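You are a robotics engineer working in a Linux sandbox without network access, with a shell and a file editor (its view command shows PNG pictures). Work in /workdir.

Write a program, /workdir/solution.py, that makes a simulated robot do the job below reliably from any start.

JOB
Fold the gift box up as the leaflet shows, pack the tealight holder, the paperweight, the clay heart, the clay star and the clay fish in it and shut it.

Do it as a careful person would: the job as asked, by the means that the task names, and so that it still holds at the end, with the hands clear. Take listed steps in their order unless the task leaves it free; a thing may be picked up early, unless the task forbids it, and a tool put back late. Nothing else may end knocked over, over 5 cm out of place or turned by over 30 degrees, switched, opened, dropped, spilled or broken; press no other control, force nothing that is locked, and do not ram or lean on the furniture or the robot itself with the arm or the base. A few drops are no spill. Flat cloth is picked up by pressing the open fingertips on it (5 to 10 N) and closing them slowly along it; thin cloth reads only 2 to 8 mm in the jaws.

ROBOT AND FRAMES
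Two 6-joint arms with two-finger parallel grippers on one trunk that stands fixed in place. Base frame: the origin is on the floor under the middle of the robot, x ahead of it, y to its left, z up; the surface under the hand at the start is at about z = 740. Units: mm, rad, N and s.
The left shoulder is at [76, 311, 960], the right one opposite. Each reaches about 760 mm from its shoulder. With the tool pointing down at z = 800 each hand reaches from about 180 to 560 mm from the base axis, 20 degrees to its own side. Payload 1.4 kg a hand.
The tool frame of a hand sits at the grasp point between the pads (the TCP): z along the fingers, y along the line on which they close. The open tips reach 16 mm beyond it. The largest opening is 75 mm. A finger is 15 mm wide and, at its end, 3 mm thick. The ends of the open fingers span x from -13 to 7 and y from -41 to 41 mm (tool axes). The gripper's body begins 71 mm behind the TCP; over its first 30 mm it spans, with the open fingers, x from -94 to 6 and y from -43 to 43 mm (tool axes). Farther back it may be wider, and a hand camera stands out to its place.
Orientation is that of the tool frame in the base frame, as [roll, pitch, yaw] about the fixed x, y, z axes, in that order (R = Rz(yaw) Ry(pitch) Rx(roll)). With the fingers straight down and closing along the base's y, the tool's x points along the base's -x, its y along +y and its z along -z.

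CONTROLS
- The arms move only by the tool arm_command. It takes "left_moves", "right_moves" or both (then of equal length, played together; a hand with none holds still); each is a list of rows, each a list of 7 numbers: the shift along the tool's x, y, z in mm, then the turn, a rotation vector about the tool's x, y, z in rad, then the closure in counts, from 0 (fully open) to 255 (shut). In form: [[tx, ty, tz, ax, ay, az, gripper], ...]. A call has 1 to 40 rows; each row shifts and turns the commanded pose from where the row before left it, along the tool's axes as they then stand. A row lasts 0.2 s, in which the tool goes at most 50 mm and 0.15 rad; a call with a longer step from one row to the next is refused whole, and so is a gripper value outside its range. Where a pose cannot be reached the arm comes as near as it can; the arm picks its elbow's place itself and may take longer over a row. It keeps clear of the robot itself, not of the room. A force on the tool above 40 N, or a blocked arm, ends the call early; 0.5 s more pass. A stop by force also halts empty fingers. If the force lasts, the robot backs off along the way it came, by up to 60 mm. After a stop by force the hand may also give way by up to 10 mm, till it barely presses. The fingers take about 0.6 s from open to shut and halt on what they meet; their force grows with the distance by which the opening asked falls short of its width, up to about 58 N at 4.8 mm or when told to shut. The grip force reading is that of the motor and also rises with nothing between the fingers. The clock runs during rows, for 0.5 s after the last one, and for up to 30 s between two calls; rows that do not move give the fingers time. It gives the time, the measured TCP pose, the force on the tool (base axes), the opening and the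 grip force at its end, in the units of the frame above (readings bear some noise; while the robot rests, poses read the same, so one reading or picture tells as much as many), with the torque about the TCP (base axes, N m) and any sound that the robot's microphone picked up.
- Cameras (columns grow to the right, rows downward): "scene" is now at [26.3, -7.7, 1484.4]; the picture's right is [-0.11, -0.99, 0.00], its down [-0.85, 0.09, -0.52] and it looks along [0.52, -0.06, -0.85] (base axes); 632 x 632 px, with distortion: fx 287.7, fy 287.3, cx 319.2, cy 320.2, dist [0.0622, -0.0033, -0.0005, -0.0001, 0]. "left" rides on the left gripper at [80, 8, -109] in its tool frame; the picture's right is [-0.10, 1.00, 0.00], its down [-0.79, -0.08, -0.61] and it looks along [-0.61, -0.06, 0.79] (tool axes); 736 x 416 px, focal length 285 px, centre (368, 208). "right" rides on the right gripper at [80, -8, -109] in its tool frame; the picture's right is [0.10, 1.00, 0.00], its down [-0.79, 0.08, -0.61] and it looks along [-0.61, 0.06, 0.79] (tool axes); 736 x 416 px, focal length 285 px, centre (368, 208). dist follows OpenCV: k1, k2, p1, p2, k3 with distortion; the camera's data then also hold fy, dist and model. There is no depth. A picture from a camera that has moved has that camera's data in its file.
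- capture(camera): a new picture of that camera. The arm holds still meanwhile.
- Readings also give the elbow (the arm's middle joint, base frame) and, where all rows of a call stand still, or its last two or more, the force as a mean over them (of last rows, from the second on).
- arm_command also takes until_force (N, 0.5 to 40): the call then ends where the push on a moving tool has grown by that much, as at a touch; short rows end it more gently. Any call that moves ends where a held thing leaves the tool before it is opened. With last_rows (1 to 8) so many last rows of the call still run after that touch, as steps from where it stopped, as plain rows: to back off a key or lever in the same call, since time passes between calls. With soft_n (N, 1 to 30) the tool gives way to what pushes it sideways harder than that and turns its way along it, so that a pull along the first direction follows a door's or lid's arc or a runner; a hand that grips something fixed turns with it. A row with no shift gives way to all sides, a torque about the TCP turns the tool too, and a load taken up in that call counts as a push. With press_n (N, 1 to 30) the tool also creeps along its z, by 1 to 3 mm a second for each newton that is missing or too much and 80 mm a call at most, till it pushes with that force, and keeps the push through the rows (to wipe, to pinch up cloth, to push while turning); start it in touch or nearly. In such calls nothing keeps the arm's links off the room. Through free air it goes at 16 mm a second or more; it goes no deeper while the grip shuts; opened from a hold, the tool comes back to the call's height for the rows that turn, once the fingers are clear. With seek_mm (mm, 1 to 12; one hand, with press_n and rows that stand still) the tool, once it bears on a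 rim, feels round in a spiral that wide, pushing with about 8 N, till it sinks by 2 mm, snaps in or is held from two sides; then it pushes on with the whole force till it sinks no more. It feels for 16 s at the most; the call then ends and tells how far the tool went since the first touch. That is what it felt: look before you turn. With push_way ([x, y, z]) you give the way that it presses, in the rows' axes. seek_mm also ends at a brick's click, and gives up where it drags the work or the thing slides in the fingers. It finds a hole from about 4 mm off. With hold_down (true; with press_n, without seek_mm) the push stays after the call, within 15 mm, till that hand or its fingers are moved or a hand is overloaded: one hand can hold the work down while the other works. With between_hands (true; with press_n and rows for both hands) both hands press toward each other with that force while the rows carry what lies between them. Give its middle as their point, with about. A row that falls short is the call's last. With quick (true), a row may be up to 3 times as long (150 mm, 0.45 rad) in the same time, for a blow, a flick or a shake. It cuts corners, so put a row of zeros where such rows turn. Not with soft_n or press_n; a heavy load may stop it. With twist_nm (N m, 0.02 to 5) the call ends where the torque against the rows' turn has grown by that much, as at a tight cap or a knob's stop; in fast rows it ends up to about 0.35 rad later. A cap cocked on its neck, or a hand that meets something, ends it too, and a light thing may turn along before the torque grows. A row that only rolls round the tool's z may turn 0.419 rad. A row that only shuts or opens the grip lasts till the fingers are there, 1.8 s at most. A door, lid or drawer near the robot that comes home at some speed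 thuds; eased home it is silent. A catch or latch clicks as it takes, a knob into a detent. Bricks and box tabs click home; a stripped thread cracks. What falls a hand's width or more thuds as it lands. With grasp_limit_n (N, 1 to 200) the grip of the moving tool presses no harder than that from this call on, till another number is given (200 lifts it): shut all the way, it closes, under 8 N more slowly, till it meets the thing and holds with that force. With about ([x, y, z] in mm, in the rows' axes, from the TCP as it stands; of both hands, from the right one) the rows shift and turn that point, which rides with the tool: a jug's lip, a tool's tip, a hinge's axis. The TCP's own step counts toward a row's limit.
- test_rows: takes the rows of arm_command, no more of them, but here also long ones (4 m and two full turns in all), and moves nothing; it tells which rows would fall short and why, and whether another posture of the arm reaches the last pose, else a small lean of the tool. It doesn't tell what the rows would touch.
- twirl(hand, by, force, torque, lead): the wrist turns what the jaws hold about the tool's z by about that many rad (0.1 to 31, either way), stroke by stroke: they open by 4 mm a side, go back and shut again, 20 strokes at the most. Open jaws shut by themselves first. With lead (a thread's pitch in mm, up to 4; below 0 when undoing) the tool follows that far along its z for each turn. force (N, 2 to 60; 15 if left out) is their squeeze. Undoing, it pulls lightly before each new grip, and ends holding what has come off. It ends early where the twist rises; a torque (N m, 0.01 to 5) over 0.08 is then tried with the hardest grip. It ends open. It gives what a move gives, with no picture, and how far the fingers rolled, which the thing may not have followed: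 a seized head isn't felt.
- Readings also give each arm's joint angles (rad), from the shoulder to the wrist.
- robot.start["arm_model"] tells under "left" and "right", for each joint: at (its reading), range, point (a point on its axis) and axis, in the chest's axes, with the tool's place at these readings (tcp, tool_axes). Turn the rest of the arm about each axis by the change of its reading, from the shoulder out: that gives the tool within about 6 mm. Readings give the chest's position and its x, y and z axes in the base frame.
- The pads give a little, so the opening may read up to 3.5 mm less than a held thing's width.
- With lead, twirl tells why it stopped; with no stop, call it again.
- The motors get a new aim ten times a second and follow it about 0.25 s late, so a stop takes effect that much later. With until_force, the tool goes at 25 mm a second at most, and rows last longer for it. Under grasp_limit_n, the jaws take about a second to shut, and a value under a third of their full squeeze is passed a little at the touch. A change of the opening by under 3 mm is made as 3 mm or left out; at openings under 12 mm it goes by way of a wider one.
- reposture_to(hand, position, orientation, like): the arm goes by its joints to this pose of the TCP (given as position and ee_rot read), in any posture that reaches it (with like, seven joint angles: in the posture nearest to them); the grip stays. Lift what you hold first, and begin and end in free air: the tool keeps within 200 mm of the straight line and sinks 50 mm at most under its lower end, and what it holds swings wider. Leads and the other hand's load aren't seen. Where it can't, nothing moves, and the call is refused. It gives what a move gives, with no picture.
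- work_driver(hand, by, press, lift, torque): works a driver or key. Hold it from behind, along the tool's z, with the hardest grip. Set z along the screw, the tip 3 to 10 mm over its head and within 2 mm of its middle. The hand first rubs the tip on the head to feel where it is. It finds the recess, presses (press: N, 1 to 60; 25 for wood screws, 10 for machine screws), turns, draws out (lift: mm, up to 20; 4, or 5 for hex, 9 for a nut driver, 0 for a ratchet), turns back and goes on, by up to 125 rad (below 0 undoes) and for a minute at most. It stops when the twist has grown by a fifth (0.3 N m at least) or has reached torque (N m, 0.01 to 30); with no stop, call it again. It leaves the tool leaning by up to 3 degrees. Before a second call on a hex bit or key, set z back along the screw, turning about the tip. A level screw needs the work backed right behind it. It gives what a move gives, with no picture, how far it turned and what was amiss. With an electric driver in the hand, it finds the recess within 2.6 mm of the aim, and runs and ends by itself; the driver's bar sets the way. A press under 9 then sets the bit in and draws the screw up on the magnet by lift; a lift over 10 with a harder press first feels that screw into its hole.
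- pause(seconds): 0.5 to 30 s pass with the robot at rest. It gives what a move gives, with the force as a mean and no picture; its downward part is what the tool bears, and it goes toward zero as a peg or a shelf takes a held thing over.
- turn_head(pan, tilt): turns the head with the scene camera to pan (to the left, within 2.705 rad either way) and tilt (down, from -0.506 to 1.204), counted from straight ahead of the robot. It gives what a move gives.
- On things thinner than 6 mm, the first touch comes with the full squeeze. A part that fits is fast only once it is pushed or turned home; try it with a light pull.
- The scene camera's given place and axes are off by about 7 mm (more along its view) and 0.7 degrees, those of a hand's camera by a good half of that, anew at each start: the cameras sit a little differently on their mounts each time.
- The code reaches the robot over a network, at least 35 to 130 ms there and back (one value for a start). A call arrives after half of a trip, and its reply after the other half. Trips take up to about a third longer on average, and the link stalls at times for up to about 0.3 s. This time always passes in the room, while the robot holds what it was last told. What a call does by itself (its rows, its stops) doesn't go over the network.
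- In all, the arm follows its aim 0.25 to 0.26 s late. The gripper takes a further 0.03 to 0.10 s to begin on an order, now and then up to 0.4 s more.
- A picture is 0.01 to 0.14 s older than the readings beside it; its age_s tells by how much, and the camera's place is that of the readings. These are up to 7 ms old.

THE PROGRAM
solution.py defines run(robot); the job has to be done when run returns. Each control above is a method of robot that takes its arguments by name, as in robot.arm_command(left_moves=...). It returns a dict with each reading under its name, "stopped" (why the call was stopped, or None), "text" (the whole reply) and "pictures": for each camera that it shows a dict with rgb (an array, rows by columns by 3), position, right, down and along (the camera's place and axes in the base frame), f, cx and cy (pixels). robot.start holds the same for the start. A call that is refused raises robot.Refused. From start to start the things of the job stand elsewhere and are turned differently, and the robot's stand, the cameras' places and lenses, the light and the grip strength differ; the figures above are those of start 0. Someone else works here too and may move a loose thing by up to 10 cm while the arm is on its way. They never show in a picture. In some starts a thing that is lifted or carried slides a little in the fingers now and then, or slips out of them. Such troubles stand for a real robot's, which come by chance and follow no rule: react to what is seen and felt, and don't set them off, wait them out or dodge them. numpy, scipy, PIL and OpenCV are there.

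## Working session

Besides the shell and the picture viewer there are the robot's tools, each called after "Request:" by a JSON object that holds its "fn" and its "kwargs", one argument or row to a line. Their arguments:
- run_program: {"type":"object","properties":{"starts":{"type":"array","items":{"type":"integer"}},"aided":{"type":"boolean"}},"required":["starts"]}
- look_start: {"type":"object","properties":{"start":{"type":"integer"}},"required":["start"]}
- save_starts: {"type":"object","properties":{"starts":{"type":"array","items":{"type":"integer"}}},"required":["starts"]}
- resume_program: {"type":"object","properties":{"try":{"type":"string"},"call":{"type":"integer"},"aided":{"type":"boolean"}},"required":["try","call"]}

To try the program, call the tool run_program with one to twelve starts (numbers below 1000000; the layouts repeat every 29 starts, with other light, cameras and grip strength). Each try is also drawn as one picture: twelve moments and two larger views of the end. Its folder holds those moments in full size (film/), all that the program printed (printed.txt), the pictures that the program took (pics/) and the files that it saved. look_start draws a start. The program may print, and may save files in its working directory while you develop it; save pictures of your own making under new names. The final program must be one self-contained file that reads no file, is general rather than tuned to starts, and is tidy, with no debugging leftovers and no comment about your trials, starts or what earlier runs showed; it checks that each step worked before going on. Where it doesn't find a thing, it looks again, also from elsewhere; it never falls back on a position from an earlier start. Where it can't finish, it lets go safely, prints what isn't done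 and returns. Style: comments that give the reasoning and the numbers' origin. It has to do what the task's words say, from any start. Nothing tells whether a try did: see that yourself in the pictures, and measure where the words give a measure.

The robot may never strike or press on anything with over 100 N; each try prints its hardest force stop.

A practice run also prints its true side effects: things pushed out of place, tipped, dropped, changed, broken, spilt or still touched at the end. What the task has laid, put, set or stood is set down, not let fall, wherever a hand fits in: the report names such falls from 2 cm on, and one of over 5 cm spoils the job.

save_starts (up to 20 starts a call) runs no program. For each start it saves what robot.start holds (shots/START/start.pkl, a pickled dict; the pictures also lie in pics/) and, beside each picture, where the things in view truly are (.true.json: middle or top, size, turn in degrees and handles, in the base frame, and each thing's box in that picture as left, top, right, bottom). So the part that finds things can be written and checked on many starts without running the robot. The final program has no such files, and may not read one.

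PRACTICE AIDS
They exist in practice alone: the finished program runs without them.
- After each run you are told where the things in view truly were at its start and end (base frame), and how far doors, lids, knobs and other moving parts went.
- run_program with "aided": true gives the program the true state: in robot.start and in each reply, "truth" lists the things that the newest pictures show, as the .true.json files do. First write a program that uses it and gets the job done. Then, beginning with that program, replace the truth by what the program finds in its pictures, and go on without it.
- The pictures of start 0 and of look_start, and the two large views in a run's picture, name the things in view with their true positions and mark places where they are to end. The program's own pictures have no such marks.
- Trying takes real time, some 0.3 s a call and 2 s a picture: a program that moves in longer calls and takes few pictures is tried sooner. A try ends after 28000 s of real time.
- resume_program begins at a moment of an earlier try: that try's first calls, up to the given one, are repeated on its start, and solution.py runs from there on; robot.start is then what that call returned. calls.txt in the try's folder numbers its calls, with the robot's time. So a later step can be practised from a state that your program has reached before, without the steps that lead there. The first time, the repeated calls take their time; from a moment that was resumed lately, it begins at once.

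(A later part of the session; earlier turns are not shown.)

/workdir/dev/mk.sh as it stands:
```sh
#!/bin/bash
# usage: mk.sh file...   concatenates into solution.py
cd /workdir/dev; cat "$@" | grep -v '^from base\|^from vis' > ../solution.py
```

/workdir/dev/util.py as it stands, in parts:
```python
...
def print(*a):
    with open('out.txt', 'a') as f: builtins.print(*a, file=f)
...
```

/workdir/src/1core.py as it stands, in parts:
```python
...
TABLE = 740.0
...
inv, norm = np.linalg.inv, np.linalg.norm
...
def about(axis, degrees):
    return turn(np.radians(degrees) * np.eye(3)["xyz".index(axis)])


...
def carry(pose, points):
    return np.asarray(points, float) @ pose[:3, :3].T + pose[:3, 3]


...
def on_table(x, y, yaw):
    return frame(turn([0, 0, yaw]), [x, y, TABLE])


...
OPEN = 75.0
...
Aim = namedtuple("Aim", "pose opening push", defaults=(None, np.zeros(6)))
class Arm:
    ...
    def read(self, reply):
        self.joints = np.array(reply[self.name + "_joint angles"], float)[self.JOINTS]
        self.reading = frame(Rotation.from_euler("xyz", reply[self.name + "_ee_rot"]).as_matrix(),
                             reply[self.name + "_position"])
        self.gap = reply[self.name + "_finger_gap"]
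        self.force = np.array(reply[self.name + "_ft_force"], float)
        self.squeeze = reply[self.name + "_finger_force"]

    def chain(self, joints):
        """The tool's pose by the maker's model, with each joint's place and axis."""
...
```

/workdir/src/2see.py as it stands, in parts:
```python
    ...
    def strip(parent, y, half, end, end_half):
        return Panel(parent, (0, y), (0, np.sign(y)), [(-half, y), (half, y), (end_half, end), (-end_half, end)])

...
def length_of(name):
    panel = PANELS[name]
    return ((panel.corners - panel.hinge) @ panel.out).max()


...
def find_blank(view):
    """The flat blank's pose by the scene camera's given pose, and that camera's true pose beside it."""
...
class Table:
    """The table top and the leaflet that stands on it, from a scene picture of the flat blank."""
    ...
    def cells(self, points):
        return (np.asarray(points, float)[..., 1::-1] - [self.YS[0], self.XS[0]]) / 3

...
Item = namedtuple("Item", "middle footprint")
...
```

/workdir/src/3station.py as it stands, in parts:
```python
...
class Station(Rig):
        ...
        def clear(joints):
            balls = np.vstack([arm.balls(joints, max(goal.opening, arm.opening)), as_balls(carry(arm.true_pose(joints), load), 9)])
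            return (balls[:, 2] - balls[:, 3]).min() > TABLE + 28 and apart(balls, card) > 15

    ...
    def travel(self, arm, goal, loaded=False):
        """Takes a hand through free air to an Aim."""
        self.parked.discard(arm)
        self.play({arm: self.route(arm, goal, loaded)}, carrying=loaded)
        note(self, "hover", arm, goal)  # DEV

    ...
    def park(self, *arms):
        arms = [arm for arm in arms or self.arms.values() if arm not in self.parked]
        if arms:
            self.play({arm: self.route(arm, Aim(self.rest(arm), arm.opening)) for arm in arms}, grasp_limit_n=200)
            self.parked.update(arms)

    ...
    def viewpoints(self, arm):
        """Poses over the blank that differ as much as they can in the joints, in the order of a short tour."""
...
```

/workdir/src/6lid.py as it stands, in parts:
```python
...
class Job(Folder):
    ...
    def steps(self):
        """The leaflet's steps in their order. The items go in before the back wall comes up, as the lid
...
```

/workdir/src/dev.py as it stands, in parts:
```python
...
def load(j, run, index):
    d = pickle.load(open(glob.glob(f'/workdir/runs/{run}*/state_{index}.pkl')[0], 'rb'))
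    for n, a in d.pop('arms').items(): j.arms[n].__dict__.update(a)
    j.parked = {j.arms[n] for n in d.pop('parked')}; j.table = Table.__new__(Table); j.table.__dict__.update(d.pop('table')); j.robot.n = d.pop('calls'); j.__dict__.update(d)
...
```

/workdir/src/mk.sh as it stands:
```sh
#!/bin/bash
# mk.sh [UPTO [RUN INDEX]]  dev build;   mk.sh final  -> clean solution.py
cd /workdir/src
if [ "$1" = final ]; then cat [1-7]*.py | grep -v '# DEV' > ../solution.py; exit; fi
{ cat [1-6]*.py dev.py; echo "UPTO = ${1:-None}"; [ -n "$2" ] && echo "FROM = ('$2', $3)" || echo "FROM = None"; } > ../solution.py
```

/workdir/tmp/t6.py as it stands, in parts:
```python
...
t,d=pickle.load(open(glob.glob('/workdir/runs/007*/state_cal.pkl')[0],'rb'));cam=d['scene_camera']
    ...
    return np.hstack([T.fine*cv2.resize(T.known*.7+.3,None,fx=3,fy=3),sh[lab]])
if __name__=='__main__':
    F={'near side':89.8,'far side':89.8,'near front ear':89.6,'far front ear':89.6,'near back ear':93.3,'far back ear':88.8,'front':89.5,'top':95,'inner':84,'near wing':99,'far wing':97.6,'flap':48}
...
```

```bash
cd /workdir; cat src/6lid.py src/7main.py src/dev.py; cat dev/o; ls; ls tmp dev
```

```text
# -------------------------------------------------------------------- the lid

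class Job(Folder):
    def __init__(self, robot):
        super().__init__(robot)
        self.pinched = set()

    def touch(self, axes, place, force=(0, 0, 0), opening=0.0):
        """The Aim that has the point between the fingertips at a place."""
        return pushing(Aim(self.box @ frame(axes, place - axes @ TIP), opening), self.box[:3, :3] @ force)

    def lid_push(self, first, last):
        """Aims that come from behind and push the lid on; the angles are those of back wall and lid together."""
        axes, lid = stance(180, -15, -40), min(self.angles["lid"], first)

        def aim(total, off=0):
            back = min(total - lid, 90)
            if total < 58:
                # The lid still overhangs, so its end rides on the finger's side.
                point, _, inward = underside("lid", LID, back=back, lid=total - back)
                point, reach = point + 24 * axes[:, 2] - 6 * axes[:, 1], LID
            else:
                # The fingertip moves toward the crease to leave the lid's end to the other hand.
                reach = np.interp(total, [95, 125], [140, 100])
                point, _, inward = underside("lid", reach, back=back, lid=total - back)
                point = point - 1.5 * inward
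            return self.touch(axes, point - off * FRONT, (off == 0) * MOMENT / reach * inward)

        return [aim(first, 60), aim(first, 25)], [aim(total) for total in np.linspace(first, last, int((last - first) / 9) + 2)]

    def back_plans(self):
        """The jaws take the flap flat and hoist the lid by it; then the fingertips can push from behind."""
        def aim(back, flap, opening, off=0):
            point, onward, inward = underside("flap", 20, back=back, flap=flap)
            axes = about("x", 90 - back - max(flap, 60)) @ stance(180, -25)
            return self.touch(axes, point + CARD / 2 * inward + off * onward, opening=opening)

        rest = self.angles["flap"]
        take = [aim(0, rest, 50, 45), aim(0, rest, 50), aim(0, rest, 25)] + [aim(0, 60, 0)] * 4
        hoist = [aim(back, 60, 0) for back in np.linspace(6, 50, 8)]
        drop = [aim(24, 60, 0), aim(24, 60, 50), aim(24, 60, 50), aim(24, 60, 50, 45)]
        near, push = self.lid_push(max(17, self.angles["back"] + self.angles["lid"]), 112)
        leave = [Aim(aim.pose, 0) for aim in sum(self.lid_push(55, 112), [])[::-1]]
        yield self.rate(self.right, [near] * (self.angles["back"] > 12) + [take, hoist, drop, near, push, leave])

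    def raise_back(self, attempt):
        plan = self.prepare(self.back_plans)
        arm, (take, hoist, drop, near, push, leave) = plan.arm, plan.parts[-6:]
        holder = self.begin(plan, [(0, 35), (0, 25)], 14)
        if self.angles["back"] <= 12:
            self.move(arm, take[1:], 12, grasp_limit_n=30)
            self.move(arm, hoist, 12)
            self.wait(3)
            self.move(arm, drop, 14)
            self.angles.update(back=14, lid=4)
            self.travel(arm, near[0])
        self.move(arm, near[1:], 14)
        self.move(arm, push, 10)
        self.wait(3)
        note(self, "pushed", arm, push[-1])  # DEV
        self.move(arm, leave, 20)
        self.angles.update(back=42, lid=6)
        self.let_go(holder)

    def straddle(self, lid, flap, off=0.0):
        """The Aim that has one fingertip on the flap, with the push that both creases take, and the
        other just over the lid, so that the lid cannot slip up and away."""
        reach = 27
        upper, _, down = underside("lid", LID - 20, back=90, lid=lid)
        lower, onward, inward = underside("flap", reach, back=90, lid=lid, flap=flap)
        upper = upper - np.interp(flap, [50, 90], [9, 4]) * down
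        axes = stance(180, 0, np.degrees(np.arctan2(upper[2] - lower[2], lower[1] - upper[1])))
        push = MOMENT / reach * np.clip((flap - 35) / 55, 0, .9)
        drag = (MOMENT - push * (reach + LID * np.cos(np.radians(flap)))) / (LID * np.sin(np.radians(flap)))
        return self.put(axes, lower - off * axes[:, 2], norm(lower - upper), FRONT, (off == 0) * (push * inward + drag * onward))

    def shut_lid(self, attempt):
        """The right hand pushes the lid over while the left holds the front wall. The left then takes the lid
        over by its flap, and the right backs the box up while the flap is bent in behind the front wall."""
        left, right, flap = self.left, self.right, np.clip(self.angles["flap"], 40, 70)
        steep, top = stance(180, 0, 45), np.array([0, 80.5, 54])
        near, push = self.lid_push(max(50, self.angles["back"] + self.angles["lid"]), 140)
        self.travel(left, self.touch(steep, top + 12 * UP))
        self.travel(right, near[0])
        self.check_box()
        self.press(left, self.touch(steep, top, -14 * UP))
        self.move(right, near[1:], 14)
        self.move(right, push, 10)
        note(self, "pushed", right, push[-1])  # DEV
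        hover = self.straddle(48, flap, 25)
        self.move(left, [self.touch(steep, top + 5 * UP), self.touch(steep, top + [0, 45, 20]),
                         self.touch(stance(180, 0, 25), top + [0, 60, 120], opening=hover.opening), hover], 16)
        self.move(left, [self.straddle(48, flap), self.straddle(56, flap + 8)], 7)
        note(self, "met", left, self.straddle(56, flap + 8))  # DEV
        behind, wall = stance(180, -15, -40), np.array([0, -90, 47.])
        backing = self.touch(behind, wall)
        self.move(right, [self.touch(behind, np.array(place)) for place in ([0, -60, 135.], [0, -115, 90.], wall - 25 * FRONT)]
                  + [pushing(backing, 1.5 * self.box[:3, 1])], 14)

        def tuck(aim, step=4):
            """The right hand meets the left one's push, and tells where the box has got to."""
            push = max(1, -aim.push[:3] @ self.box[:3, 1])
            self.play({left: self.track(left, aim, step), right: self.track(right, pushing(backing, push * self.box[:3, 1]), step)})
            self.box = self.box @ frame(origin=(carry(inv(self.box) @ right.pose, TIP)[1] - wall[1]) * FRONT)

        # From 97 degrees on, the flap's edge clears the front wall. Bent much farther, it would lose the spring that holds the lid shut.
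        extra, bend = np.zeros(3), 103 + 3 * attempt
        for lid, angle in ((59, max(62, flap + 12)), (61, 78), (63, 90), (65, bend - 3), (68, bend), (71, bend), (74, bend), (78, bend - 2)):
            tuck(pushing(self.straddle(lid, angle), extra))
            extra = left.make_up(extra, self.straddle(lid, angle), 3)
            note(self, "tuck", left, self.straddle(lid, angle), extra)  # DEV

        def flush(lid, lean, opening, force):
            point, _, inward = underside("lid", LID - 24, back=90, lid=lid)
            return self.put(stance(180, 0, lean), point, opening, -FRONT, force * inward)

        tuck(Aim(left.aim, left.opening, flush(78, 28, 45, 2).push), 6)
        self.move(left, [flush(78, 28, 45, 3), flush(79, 18, 60, 3), flush(80, 8, OPEN, 3.5), flush(86, 8, OPEN, 3.5)], 5)
        self.steer(left, [flush(90, 8, OPEN, 3.5)] * 2, 3, 5)
        self.wait(3)
        self.angles.update(back=88, lid=92, flap=88)
        self.let_go(left)
        self.move(right, self.touch(behind, wall + [0, -25, 20]), 10)

    def shut(self):
        ajar = [{"back": back, "lid": lid, "flap": flap} for back, lid in (
            (0, 0), (14, 4), (28, 5), (42, 6), (48, 20), (48, 34), (52, 48), (70, 55), (85, 65), (88, 78)) for flap in (40, 55, 70)]
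        guesses = ajar[9:] + [{"back": 88, "lid": 92, "flap": 88}]
        self.achieve("fold the back wall up", lambda attempt: self.angles["back"] + self.angles["lid"] > 35, self.raise_back, ajar[:15])
        self.achieve("shut the lid", lambda attempt: self.angles["back"] > 80 and self.angles["back"] + self.angles["lid"] > 174,
                     self.shut_lid, guesses)

    def steps(self):
        """The leaflet's steps in their order. The items go in before the back wall comes up, as the lid
        would then stand in their way."""
        steps = [("find the blank", self.survey)]
        steps += [(f"find the {arm.name} arm's errors", partial(self.calibrate, arm)) for arm in self.arms.values()]
        steps += [("look at the blank", self.look), ("slide the blank into reach", self.centre)]
        steps += [(f"fold the {name} up", partial(self.fold_up, name, 150, 76)) for name in ("near side", "far side")]
        steps += [(f"fold the {side} {end} ear in", partial(self.fold_ear, f"{side} {end} ear"))
                  for end in ("front", "back") for side in ("near", "far")]
        steps += [("roll the front wall", self.fold_front)]
        # The wings lean in, so that they find their way; the flap stays springy, so that it holds the lid shut.
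        steps += [(f"fold the {name} up", partial(self.fold_up, name, angle, enough))
                  for name, angle, enough in (("far wing", 158, 88), ("near wing", 158, 86), ("flap", 95, 35))]
        steps += [(f"pack the {name}", partial(self.pack, name)) for name in ITEMS]
        return steps + [("shut the box", self.shut)]


def run(robot):
    job = Job(robot)
    steps = job.steps()
    for index, (name, step) in enumerate(steps):
        try:
            step()
        except (Trouble, robot.Refused) as trouble:
            job.retreat()
            print(f"Gave up: {trouble}. Not done: " + "; ".join(name for name, _ in steps[index:]) + ".")
            return
    print("The box is folded, packed and shut.")


import pickle, glob, os, builtins, time, traceback
np.set_printoptions(precision=1, suppress=True, linewidth=170)
LOG = []
def log(*a):
    with open('out.txt', 'a') as f: builtins.print(*a, file=f)
LONG = {'right side': 'near side', 'left side': 'far side', 'right front ear': 'near front ear', 'left front ear': 'far front ear', 'right back ear': 'near back ear', 'left back ear': 'far back ear', 'front wall': 'front', 'wall top': 'top', 'inner wall': 'inner', 'back wall': 'back', 'lid': 'lid', 'lid flap': 'flap', 'right lid wing': 'near wing', 'left lid wing': 'far wing'}
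def ab(n): return ''.join(w[0] for w in n.split()) if ' ' in n else n
def th_of(reply): return {t['name']: t for t in reply.get('truth', [])}
def ang(reply): return {LONG[k[9:]]: t['now'] for k, t in th_of(reply).items() if 'now' in t}
def keep(j, camera, reply):
    j.shot = reply
    LOG.append((camera, dict(box=j.box, angles=dict(j.angles), cam=j.scene_camera, state={a.name: (a.pose @ a.mount) for a in j.arms.values()}), reply))
def true_box(j, reply):
    b = th_of(reply).get('gift box')
    if not b: return ''
    if not hasattr(j, 'off'): j.off = j.box[:2, 3] - b['centre'][:2]
    return f"err {j.box[:2, 3] - j.off - b['centre'][:2]} {(np.degrees(yaw_of(j.box)) - b['yaw']) % 360 - 180:.1f}" + (f" tilt {b['tilt']}" if b['tilt'] else '')
def true_item(j, name):
    t = th_of(j.shot).get(name)
    return t and hasattr(j, 'off') and f"err {j.items[name].middle[:2] - j.off - t['centre'][:2]}"
def seen(j, loose, misfit):
    A = ang(j.shot)
    log(f" look {j.shot['time']:.0f} box {j.box[:2, 3]} {np.degrees(yaw_of(j.box)):.1f}", true_box(j, j.shot), f"fit {misfit:.3f}", *[f"{ab(n)}={j.angles[n]:.0f}({A.get(n, '')})" for n in loose], 'no:' + ','.join(n[-5:] for n in ITEMS if n not in j.items) if len(j.items) < 5 else '')
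def note(j, what, arm, aim, extra=None):
    A = ang(j.reply); old = getattr(j, 'last_ang', {}); j.last_ang = {**old, **A}
    miss = arm.miss(aim) @ j.box[:3, :3]
    if what == 'hover' and norm(miss) < 4: return
    log(f"    {what} {arm.name[0]} miss {miss}", '' if extra is None else f"x {extra @ j.box[:3, :3]}", f"gap {arm.gap} {arm.squeeze}", *[f"{ab(n)}={v}" for n, v in A.items() if abs(v - old.get(n, 0)) > 1.5], true_box(j, j.reply) if what in ('tuck', 'dwelt', 'met', 'pushed', 'snap') else '')
class Counting:
    def __init__(s, robot): s.r = robot; s.n = 0; s.start = robot.start; s.Refused = robot.Refused
    def __getattr__(s, k):
        f = getattr(s.r, k)
        def g(*a, **kw):
            s.n += 1; return f(*a, **kw)
        return g
def mark(j, index):
    d = {k: v for k, v in j.__dict__.items() if k not in ('robot', 'reply', 'shot', 'left', 'right', 'arms', 'parked', 'table')}
    d.update(arms={n: a.__dict__ for n, a in j.arms.items()}, parked=[a.name for a in j.parked], table=j.table and j.table.__dict__, calls=j.robot.n)
    pickle.dump(d, open(f'state_{index}.pkl', 'wb'))
def load(j, run, index):
    d = pickle.load(open(glob.glob(f'/workdir/runs/{run}*/state_{index}.pkl')[0], 'rb'))
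    for n, a in d.pop('arms').items(): j.arms[n].__dict__.update(a)
    j.parked = {j.arms[n] for n in d.pop('parked')}; j.table = Table.__new__(Table); j.table.__dict__.update(d.pop('table')); j.robot.n = d.pop('calls'); j.__dict__.update(d)
def run(robot):
    j = Job(Counting(robot)); steps = j.steps(); t0 = time.time()
    if FROM: load(j, *FROM)
    try:
        for index, (name, step) in list(enumerate(steps))[FROM[1] if FROM else 0:UPTO]:
            mark(j, index); log(f"== {index} {name} (call {j.robot.n}, {j.reply['time']:.0f} s, real {time.time() - t0:.0f}, near {getattr(j, 'nearest', 0):.0f})"); j.nearest = 999
            step()
        mark(j, index + 1); log(f"== DONE call {j.robot.n} real {time.time() - t0:.0f}")
    except Exception as e:
        log('== FAILED', repr(e) if isinstance(e, Trouble) else traceback.format_exc()[-900:])
    pickle.dump(LOG, open('log.pkl', 'wb'))
#!/bin/bash
d=$(ls -d /workdir/runs/* | tail -1); date +%H:%M; cat $d/out.txt; tail -8 $d/printed.txt
dev
pics
runs
shots
solution.py
src
start0
tmp
dev:
base.py
core.py
e10.py
e11.py
e12.py
e13.py
e14.py
e15.py
e16.py
e17.py
e18.py
e19.py
e2.py
e20.py
e21.py
e22.py
e3.py
e4.py
e5.py
e6.py
e7.py
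e8.py
e9.py
film.py
fold.py
front.py
front2.py
job0.py
lid.py
mk.sh
mont.py
o
see.py
track.py
util.py
vis.py

tmp:
ba.py
cal.pkl
cal1.py
cal2.py
cam.py
f1.py
hand.py
lay.py
lay2.py
layouts.pkl
leaf.png
leaf2.png
lib.py
m.png
m0.png
m1.png
m2.png
reach.py
rect.py
st.py
summ.py
t1.py
t2.py
t3.py
t4.py
t5.py
t6.py
t7.py
t8.py
tip.py
tip2.py
w.py
```

```bash
cd /workdir; src/mk.sh 7; python -c "import solution"
```

```text
(no output)
```

Request:
{"fn": "run_program", "kwargs": {
  "starts": [18],
  "aided": true
}}

```text
start 18: the program ran to its end; ended at 6 s after 3 calls; force stops 0; side effects: none; picture: runs/059_start18/film.png
truly, at the start (base frame, mm): gift box middle [412.0, 99.0, 741.0], turned -178.0 degrees; tealight holder middle [312.0, -414.0, 749.0], turned 127.0 degrees; gift box inside top [412.0, 97.0, 743.0], turned -178.0 degrees; paperweight middle [535.0, -299.0, 749.0], turned -63.0 degrees; clay heart middle [388.0, 496.0, 748.0], turned 177.0 degrees; clay star middle [292.0, 346.0, 748.0], turned -171.0 degrees; clay fish middle [554.0, 331.0, 748.0], turned 111.0 degrees; gift box right lid wing middle [307.0, -127.0, 741.0], turned to 0.0 degrees (shut 90.0, open 0.0); gift box right back ear middle [294.0, -17.0, 741.0], turned to 0.0 degrees (shut 90.0, open 0.0); gift box lid middle [419.0, -121.0, 741.0], turned to 0.0 degrees (shut 90.0, open 0.0); gift box back wall middle [416.0, -14.0, 741.0], turned to -0.0 degrees (shut 90.0, open 0.0); gift box lid flap middle [422.0, -223.0, 741.0], turned to 0.0 degrees (shut 90.0, open 0.0); gift box right side middle [290.0, 95.0, 741.0], turned to 0.0 degrees (shut 90.0, open 0.0); gift box left lid wing middle [531.0, -120.0, 741.0], turned to 0.0 degrees (shut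 90.0, open 0.0); gift box left back ear middle [538.0, -9.0, 741.0], turned to 0.0 degrees (shut 90.0, open 0.0); gift box left side middle [534.0, 102.0, 741.0], turned to 0.0 degrees (shut 90.0, open 0.0)
truly, at the end (base frame, mm): gift box middle [412.0, 99.0, 741.0], turned -178.0 degrees; tealight holder middle [312.0, -414.0, 749.0], turned 127.0 degrees; gift box inside top [412.0, 97.0, 743.0], turned -178.0 degrees; paperweight middle [535.0, -299.0, 749.0], turned -63.0 degrees; clay heart middle [388.0, 496.0, 748.0], turned 177.0 degrees; clay star middle [292.0, 346.0, 748.0], turned -171.0 degrees; clay fish middle [554.0, 331.0, 748.0], turned 111.0 degrees; gift box inner wall middle [407.0, 268.0, 741.0], turned to -0.0 degrees (shut 90.0, open 0.0); gift box wall top middle [408.0, 240.0, 741.0], turned to -0.0 degrees (shut 90.0, open 0.0); gift box right front ear middle [287.0, 207.0, 741.0], turned to -0.0 degrees (shut 90.0, open 0.0); gift box lid flap middle [422.0, -223.0, 741.0], turned to 0.0 degrees (shut 90.0, open 0.0); gift box front wall middle [409.0, 211.0, 741.0], turned to -0.0 degrees (shut 90.0, open 0.0); gift box left front ear middle [531.0, 215.0, 741.0], turned to -0.0 degrees (shut 90.0, open 0.0); gift box right lid wing middle [307.0, -127.0, 741.0], turned to 0.0 degrees (shut 90.0, open 0.0); gift box right side middle [290.0, 95.0, 741.0], turned to 0.0 degrees (shut 90.0, open 0.0); gift box lid middle [419.0, -121.0, 741.0], turned to 0.0 degrees (shut 90.0, open 0.0)
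truly, parts that move: gift box right lid wing turns from 90 (shut) to 0 (open) degrees: 0 at the start, 0 to 0 on the way, 0 at the end; gift box right back ear turns from 90 (shut) to 0 (open) degrees: 0 at the start, 0 to 0 on the way, 0 at the end; gift box lid turns from 90 (shut) to 0 (open) degrees: 0 at the start, 0 to 0 on the way, 0 at the end; gift box back wall turns from 90 (shut) to 0 (open) degrees: -0 at the start, -0 to -0 on the way, -0 at the end; gift box lid flap turns from 90 (shut) to 0 (open) degrees: 0 at the start, 0 to 0 on the way, 0 at the end; gift box right side turns from 90 (shut) to 0 (open) degrees: 0 at the start, 0 to 0 on the way, 0 at the end; gift box left lid wing turns from 90 (shut) to 0 (open) degrees: 0 at the start, 0 to 0 on the way, 0 at the end; gift box left back ear turns from 90 (shut) to 0 (open) degrees: 0 at the start, 0 to 0 on the way, 0 at the end
```

```bash
cd /workdir; dev/o | cut -c1-220
```

```text
15:17
== 0 find the blank (call 0, 0 s, real 0, near 0)
== FAILED Traceback (most recent call last):
  File "solution.py", line 1781, in run
    mark(j, index); log(f"== {index} {name} (call {j.robot.n}, {j.reply['time']:.0f} s, real {time.time() - t0:.0f}, near {getattr(j, 'nearest', 0):.0f})"); j.nearest = 999
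    ~~~~^^^^^^^^^^
  File "solution.py", line 1771, in mark
    pickle.dump(d, open(f'state_{index}.pkl', 'wb'))
    ~~~~~~~~~~~^^^^^^^^^^^^^^^^^^^^^^^^^^^^^^^^^^^^^
_pickle.PicklingError: Can't pickle <class '<run_path>.Item'>: import of module '<run_path>' failed
```

```bash
cd /workdir; python - <<'E'
import re
s=open('src/dev.py').read()
s=s.replace("'parked', 'table')}","'parked', 'table', 'items')}").replace("d.update(arms=","d.update(items={n: tuple(i) for n, i in j.items.items()}, arms=")
s=s.replace("    j.parked = {j.arms","    j.items = {n: Item(*i) for n, i in d.pop('items').items()}\n    j.parked = {j.arms")
open('src/dev.py','w').write(s)
E
cat tmp/t8.py; python - <<'E'
import pickle
L=pickle.load(open('/workdir/tmp/layouts.pkl','rb'))
print(type(L), L[0] if isinstance(L,list) else list(L.items())[0])
E
```

```text
def note(*a):pass
for f in ('1core','2see'): exec(open(f'/workdir/src/{f}.py').read())
import pickle,glob,json
np.set_printoptions(precision=1,suppress=True,linewidth=200)
tiles=[];lay={}
for n in range(29):
    s=pickle.load(open(f'/workdir/shots/{n}/start.pkl','rb'));v=View(s['pictures']['scene'])
    T=json.load(open(glob.glob(f'/workdir/shots/{n}/pics/*scene.true.json')[0]));T={t['name']:t for t in (T if isinstance(T,list) else T['things'])}
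    f=find_blank(v)
    if not f: print(n,'no blank');continue
    v.camera=f[1];tb=Table(v,f[0]);out=[]
    for k in ITEMS:
        it=find_item(v,k,lambda m:tb.inside(m)>8 and tb.before_leaflet(np.r_[m,0][None])>-25)
        out.append('-' if not it and k not in T else 'MISS' if not it else 'FALSE' if k not in T else f"{norm(it.middle[:2]-T[k]['centre'][:2]):.0f}/{len(it.footprint)*2.25/ITEMS[k][1]:.1f}")
    e=[next((x for x in range(100,500) if tb.inside([x,y,0])>0),0) for y in (-200,200)]
    print(n,'edge',e,'foot',np.interp([-200,-100,0,100,200],tb.YS,tb.foot).astype(int),*out)
    im=np.nan_to_num(table_map(v,v.rgb,tb.XS,tb.YS)).astype(np.uint8).copy();cv2.polylines(im,[tb.rim],True,(255,0,0),2)
    for c,x in enumerate(tb.foot): cv2.circle(im,(c,int((x-100)/3)),1,(0,255,0))
    tiles.append(cv2.resize(im[:290,60:540],None,fx=.55,fy=.55))
while len(tiles)%5:tiles.append(tiles[0]*0)
cv2.imwrite('/workdir/tmp/m.png',np.vstack([np.hstack(tiles[i:i+5]) for i in range(0,len(tiles),5)])[...,::-1])
<class 'dict'> (0, {'box': (453.0, 62.0, -19.0), 'edge': np.float64(283.0), 'leaf': np.float64(704.0), 'leafy': (np.float64(-158.0), np.float64(120.0)), 'items': {'tealight holder': [493.0, -417.0, -13.0], 'paperweight': [516.0, -304.0, 109.0], 'clay heart': [504.0, 336.0, 65.0], 'clay star': [642.0, 40.0, 112.0], 'clay fish': [680.0, 167.0, -72.0]}})
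```

```bash
cd /workdir; cat > tmp/mock.py <<'E'
"""Offline dry run of the planners on all layouts: ideal arms, ideal outcomes."""
import sys, pickle, glob, json, time, traceback
src = ''.join(open(f).read() for f in sorted(glob.glob('/workdir/src/[1-6]*.py')))
OUT=[]
def log(*a): OUT.append(' '.join(str(x) for x in a))
def note(*a): pass
def keep(*a): pass
def seen(*a): pass
def true_item(*a): return ''
exec(compile(src,'sol','exec')); open('/workdir/tmp/sol_cat.py','w').write(src)
np.set_printoptions(precision=1,suppress=True,linewidth=200)
LAY=pickle.load(open('/workdir/tmp/layouts.pkl','rb'))
def shape(name,yaw):
    g=np.stack(np.meshgrid(*[np.arange(-40,40.1,1.5)]*2),-1).reshape(-1,2); x,y=g.T; r=np.hypot(x,y); t=np.arctan2(y,x)
    m={'tealight holder':r<27.5,'paperweight':r<24.5,'clay heart':(r<22),'clay star':r<19+6*np.cos(5*t),'clay fish':(x/31)**2+(y/14)**2<1}[name]
    return g[m]@about('z',yaw)[:2,:2].T
class Fake:
    class Refused(Exception): pass
    def __init__(s,start): s.start=start; s.t=0; s.n=0; s.held={}
    def rep(s,rows=0):
        s.t+=.5+.2*rows; s.n+=1
        r=dict(time=s.t,text='',stopped=None)
        for a in s.job.arms.values():
            p=a.chain(a.aim_joints)[0]; n=a.name
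            gap=max(a.opening,s.held.get(a,0))
            r.update({n+'_joint angles':np.insert(a.aim_joints,2,0),n+'_position':p[:3,3],n+'_ee_rot':Rotation.from_matrix(p[:3,:3]).as_euler('xyz'),n+'_finger_gap':gap,n+'_ft_force':[0,0,0],n+'_finger_force':10*(gap>a.opening)})
        return r
    def arm_command(s,left_moves=(),right_moves=(),**k): return s.rep(max(len(left_moves),len(right_moves)))
    def pause(s,seconds): s.t+=seconds; return s.rep()
    def turn_head(s,**k): return s.rep()
    def reposture_to(s,**k): return s.rep()
class M(Job):
    def survey(s):
        v=View(s.robot.start['pictures']['scene']); f=find_blank(v); L=s.L
        s.box=on_table(L['box'][0],L['box'][1],np.radians(L['box'][2]))
        s.table=Table.__new__(Table); s.table.rim=np.array(s.table.cells([(L['edge'],-620),(L['edge'],620),(L['edge']+560,620),(L['edge']+560,-620)]),np.float32)
        s.table.foot=np.where((Table.YS>L['leafy'][0]-30)&(Table.YS<L['leafy'][1]+30),L['leaf'],2000)
        s.items={k:Item(np.array([p[0],p[1],TABLE]),shape(k,p[2])) for k,p in L['items'].items()}
        s.park()
    def calibrate(s,arm):
        for pose in s.viewpoints(arm): s.travel(arm,Aim(pose,OPEN))
        s.park(arm)
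    def look(s,g=None): s.park()
    def check_box(s): pass
    def picture(s,c): return None
    def find(s,view,name,near=None): return s.items[name]
    def pinch(s,name,level):
        s.robot.held={a:58 if name=='top' else length_of(name) for a in s.arms.values()}; s.robot.held={a:v+3 for a,v in s.robot.held.items()}
        try: super().pinch(name,level)
        finally: s.robot.held={}
    def arc(s,name,angle,*a): super().arc(name,angle,*a); s.angles[name]={150:84,158:93,95:52}.get(angle,88)
    def fold_ear(s,ear):
        s.ear=ear; super().fold_ear(ear)
    def attempt(s,action,g=({},)):
        super().attempt(action,g)
        if getattr(s,'ear',None) in g[0]: s.angles[s.ear]=85
    def crease_top(s,a): super().crease_top(a); s.angles.update(top=80,inner=12)
    def hoist_front(s,a): super().hoist_front(a); s.angles.update(front=24)
    def roll_front(s,a): super().roll_front(a); s.angles.update(front=89,top=88,inner=91)
    def shut_lid(s,a): super().shut_lid(a)
    def slide(s,goal):
        log('  SLIDE',goal[:2,3]); b=s.box; super().slide(goal)
        for k,i in s.items.items():
            if i.middle[2]>TABLE: s.items[k]=i._replace(middle=carry(goal@inv(b),i.middle))
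    def plan_move(s,name,*a):
        s.last=r=super().plan_move(name,*a); s.robot.held={r[0].arm:r[0].parts[1]}; return r
    def shift(s,name,outline,slot=None):
        try: super().shift(name,outline,slot)
        finally: s.robot.held={}
        plan,place=s.last; m=place.pose@inv(plan.parts[0].pose); i=s.items[name]
        s.items[name]=Item(carry(m,i.middle),i.footprint@m[:2,:2].T); log('  SHIFT',name,i.middle[:2],'->',s.items[name].middle[:2],'tilt',round(np.degrees(np.arccos(-place.pose[2,2]))))
RealView=View
def View(p,c=None): return RealView(p,c) if p is not None else None
def print(*a): log('PRINT',*a)
import builtins
def go(n,verbose,upto=None,skip=()):
    OUT.clear(); f=Fake(pickle.load(open(f'/workdir/shots/{n}/start.pkl','rb'))); j=M(f); f.job=j; j.L=LAY[n]; t0=time.time()
    try:
        for i,(name,step) in list(enumerate(j.steps()))[:upto]:
            if i in skip: continue
            log(f'== {i} {name} t {f.t:.0f} calls {f.n} cpu {time.time()-t0:.0f} near {getattr(j,"nearest",0):.0f}'); j.nearest=999; step()
        res='OK'
    except Trouble as e: res=f'FAIL at {name}: {e}'
    except Exception: res=traceback.format_exc()[-700:]
    builtins.print(n,LAY[n]['box'],LAY[n]['edge'],LAY[n]['leaf'],res,f't {f.t:.0f} cpu {time.time()-t0:.0f}',flush=True)
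    for l in OUT:
        if verbose or any(k in l for k in ('SLIDE','TROUBLE','!!')) or 'SHIFT' in l and not l.endswith('tilt 0'): builtins.print('   ',l,flush=True)
    return j
if __name__=='__main__':
    v=sys.argv[1]=='v'
    for n in sys.argv[2:]: go(int(n),v)
E
export OMP_NUM_THREADS=1; timeout 550 python tmp/mock.py v 18 | cut -c1-170
```

```text
18 (412.0, 99.0, 2.0) 402.3 596.0 FAIL at fold the near side up: the edge of the near side does not come up t 148 cpu 12
    == 0 find the blank t 0 calls 0 cpu 0 near 0
      !! 4.300000000000001 None ['']
    == 1 find the left arm's errors t 4 calls 1 cpu 1 near 396
      !! 8.4 None ['']
      !! 12.5 None ['']
      !! 15.0 None ['']
      !! 18.1 None ['']
      !! 24.200000000000003 None ['']
      !! 26.700000000000003 None ['']
      !! 30.000000000000004 None ['']
      !! 32.7 None ['']
      !! 35.2 None ['']
      !! 43.7 None ['']
      !! 52.2 None ['']
    == 2 find the right arm's errors t 52 calls 12 cpu 2 near 334
      !! 57.7 None ['']
      !! 60.2 None ['']
      !! 65.10000000000001 None ['']
      !! 67.60000000000001 None ['']
      !! 70.7 None ['']
      !! 73.8 None ['']
      !! 81.1 None ['']
      !! 85.6 None ['']
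      !! 89.5 None ['']
      !! 92.4 None ['']
      !! 97.30000000000001 None ['']
    == 3 look at the blank t 97 calls 23 cpu 3 near 261
    == 4 slide the blank into reach t 97 calls 23 cpu 3 near 999
      SLIDE [465.  25.]
      !! 100.80000000000001 None ['']
      item paperweight right [ 535. -299.  740.] [0. 0. 0.] 1.0 50 23 
      !! 101.9 None ['']
      !! 103.0 None ['']
      !! 104.5 None ['']
      held 50.31804600966056 10 [0. 0. 0.]
      !! 105.6 None ['']
      !! 108.1 None ['']
      !! 109.6 None ['']
      down 50.31804600966056 [ 0. -0.  0.]
      !! 112.3 None ['']
      SHIFT paperweight [ 535. -299.] -> [ 465. -395.] tilt 0
      !! 115.2 None ['']
       press right 39 [  42.8 -195.3    3.5]
      !! 119.9 None ['']
       press left 39 [42.8 25.3  3.5]
      !! 124.2 None ['']
      !! 125.9 None ['']
      !! 129.6 None ['']
      !! 130.29999999999998 None ['']
      !! 130.99999999999997 None ['']
      !! 131.69999999999996 None ['']
      !! 132.59999999999997 None ['']
      !! 134.29999999999995 None ['']
      !! 135.99999999999994 None ['']
      !! 142.29999999999995 None ['']
    == 5 fold the near side up t 142 calls 43 cpu 11 near 54
      plan left -33.8 18.4 [ 0.1  0.  -1. ]
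    PRINT Trouble: the hands have no room for the next fold
    TROUBLE the hands have no room for the next fold
      !! 142.79999999999995 None ['']
      !! 143.29999999999995 None ['']
      plan left -33.8 18.4 [ 0.1  0.  -1. ]
    PRINT Trouble: the hands have no room for the next fold
    TROUBLE the hands have no room for the next fold
      !! 143.79999999999995 None ['']
      !! 144.29999999999995 None ['']
      plan left -33.8 18.4 [ 0.1  0.  -1. ]
    PRINT Trouble: the hands have no room for the next fold
    TROUBLE the hands have no room for the next fold
      !! 144.79999999999995 None ['']
      !! 145.29999999999995 None ['']
      plan left -33.8 18.4 [ 0.1  0.  -1. ]
    PRINT Trouble: the hands have no room for the next fold
    TROUBLE the hands have no room for the next fold
      !! 145.79999999999995 None ['']
      !! 146.29999999999995 None ['']
      plan left -33.8 18.4 [ 0.1  0.  -1. ]
    PRINT Trouble: the hands have no room for the next fold
    TROUBLE the hands have no room for the next fold
      !! 146.79999999999995 None ['']
      !! 147.29999999999995 None ['']
      plan left -33.8 18.4 [ 0.1  0.  -1. ]
    PRINT Trouble: the hands have no room for the next fold
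    TROUBLE the hands have no room for the next fold
      !! 147.79999999999995 None ['']
      !! 148.29999999999995 None ['']
```

```bash
cd /workdir; export OMP_NUM_THREADS=1; python tmp/t8.py > tmp/t8.txt; python - <<'E'
import pickle
L=pickle.load(open('/workdir/tmp/layouts.pkl','rb'))
T={int(l.split()[0]):l.strip() for l in open('/workdir/tmp/t8.txt')}
for n in L: print(L[n]['box'],int(L[n]['edge']),int(L[n]['leaf']),[int(v) for v in L[n]['leafy']],len(L[n]['items']),T[n][:52])
E
```

```text
(453.0, 62.0, -19.0) 283 704 [-158, 120] 5 0 edge [283, 277] foot [ 700  709  706  706 2000] 11
(479.0, 18.0, -14.0) 286 660 [-330, 150] 5 1 edge [239, 243] foot [2000 2000 2000  652  625] 21
(393.0, 69.0, -11.0) 219 582 [-108, 328] 5 2 edge [182, 183] foot [2000  574  574  577  580] 10
(435.0, 96.0, 23.0) 241 644 [-66, 364] 5 3 edge [230, 225] foot [2000  664  649  649  646] MI
(480.0, 117.0, 23.0) 322 582 [-232, -156] 5 4 no blank
(403.0, 32.0, -12.0) 214 562 [-50, 192] 5 5 edge [177, 181] foot [538 538 565 580 598] 5/1.2 1
(403.0, 103.0, -24.0) 228 504 [-246, 270] 5 6 edge [221, 223] foot [2000 2000 2000 2000 2000] 9/
(467.0, 103.0, -9.0) 226 568 [166, 318] 5 7 edge [226, 224] foot [2000  661  649  640  628] 15
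(372.0, 62.0, -16.0) 243 646 [-238, 196] 5 8 edge [236, 236] foot [661 652 649 643 643] 10/1.4 
(446.0, -4.0, 1.0) 271 676 [-278, 18] 5 9 edge [272, 272] foot [ 583  682  688 2000 2000] 16
(439.0, 125.0, -26.0) 306 568 [-224, -126] 5 10 no blank
(400.0, 62.0, -24.0) 236 582 [-220, 204] 5 11 edge [233, 236] foot [592 592 598 604 612] MISS 3
(362.0, -25.0, -26.0) 367 558 [-146, 104] 5 12 edge [185, 178] foot [565 568 565 565 548] 20/1.3
(384.0, 80.0, -10.0) 237 628 [-212, 220] 5 13 edge [235, 230] foot [622 622 625 634 640] MISS 8
(481.0, 68.0, 11.0) 333 740 [-280, 138] 5 14 edge [332, 332] foot [757 751 748 745 969] 21/0.7Traceback (most recent call last):
  File "<stdin>", line 4, in <module>
ValueError: cannot convert float NaN to integer
```

```bash
cd /workdir; python - <<'E'
import pickle,numpy as np
L=pickle.load(open('/workdir/tmp/layouts.pkl','rb'))
T={int(l.split()[0]):l.strip() for l in open('/workdir/tmp/t8.txt')}
for n in range(15,29): print(L[n]['box'],round(L[n]['edge']),L[n]['leaf'],np.round(L[n]['leafy']),len(L[n]['items']),T[n][:52])
E
head -c 1500 shots/4/pics/*scene.true.json; python - <<'E'
import json,glob
for n in range(29):
    names=set()
    for f in glob.glob(f'/workdir/shots/{n}/pics/*.true.json'):
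        T=json.load(open(f)); T=T if isinstance(T,list) else T['things']; names|={t['name'] for t in T if 'gift box' not in t['name']}
    if n<2 or len(names)!=5: print(n,names)
E
```

```text
{"time_s": 0.0, "things": [{"name": "gift box", "centre": [480.0, 117.0, 741.0], "size": [193.0, 173.0, 3.0], "yaw": -157.0, "tilt": 0, "foot_top_z": [740.0, 743.0], "box": [270, 257, 340, 329]}, {"name": "tealight holder", "centre": [457.0, -325.0, 749.0], "size": [55.0, 55.0, 19.0], "yaw": -98.0, "tilt": 0, "foot_top_z": [740.0, 759.0], "box": [461, 305, 486, 326]}, {"name": "gift box inside", "top": [480.0, 116.0, 743.0], "size": [166.0, 136.0], "yaw": -157.0}, {"name": "paperweight", "centre": [730.0, -304.0, 749.0], "size": [49.0, 49.0, 18.0], "yaw": -57.0, "tilt": 0, "foot_top_z": [740.0, 758.0]}, {"name": "clay heart", "centre": [419.0, 468.0, 748.0], "size": [51.0, 43.0, 16.0], "yaw": -175.0, "tilt": 0, "foot_top_z": [740.0, 756.0], "box": [167, 283, 186, 302]}, {"name": "clay star", "centre": [625.0, 493.0, 748.0], "size": [52.0, 50.0, 16.0], "yaw": -19.0, "tilt": 0, "foot_top_z": [740.0, 756.0], "box": [183, 225, 203, 243]}, {"name": "clay fish", "centre": [490.0, 379.0, 748.0], "size": [67.0, 33.0, 16.0], "yaw": -22.0, "tilt": 0, "foot_top_z": [740.0, 756.0], "box": [205, 263, 228, 285]}, {"name": "gift box right side", "centre": [367.0, 69.0, 741.0], "moves": "turns", "axis": [-0.4, 0.92, 0.0], "pivot": [391.0, 79.0, 741.0], "now": 0.0, "shut_open": [90.0, 0.0], "box": [285, 316, 351, 346]}, {"name": "gift box right back ear", "centre": [412.0, -34.0, 741.0], "handles": [[424.0, -52.0, 741.0]], "moves": "turns", "axis": [-0.92, -0.4, 0.0], "pivot": [400.0, -8.0, 70 {'clay star', 'clay fish', 'tealight holder', 'clay heart', 'paperweight'}
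1 {'clay star', 'clay fish', 'tealight holder', 'clay heart', 'paperweight'}
21 {'clay fish', 'tealight holder', 'clay heart', 'paperweight'}Traceback (most recent call last):
  File "<stdin>", line 4, in <module>
ValueError: cannot convert float NaN to integer
```

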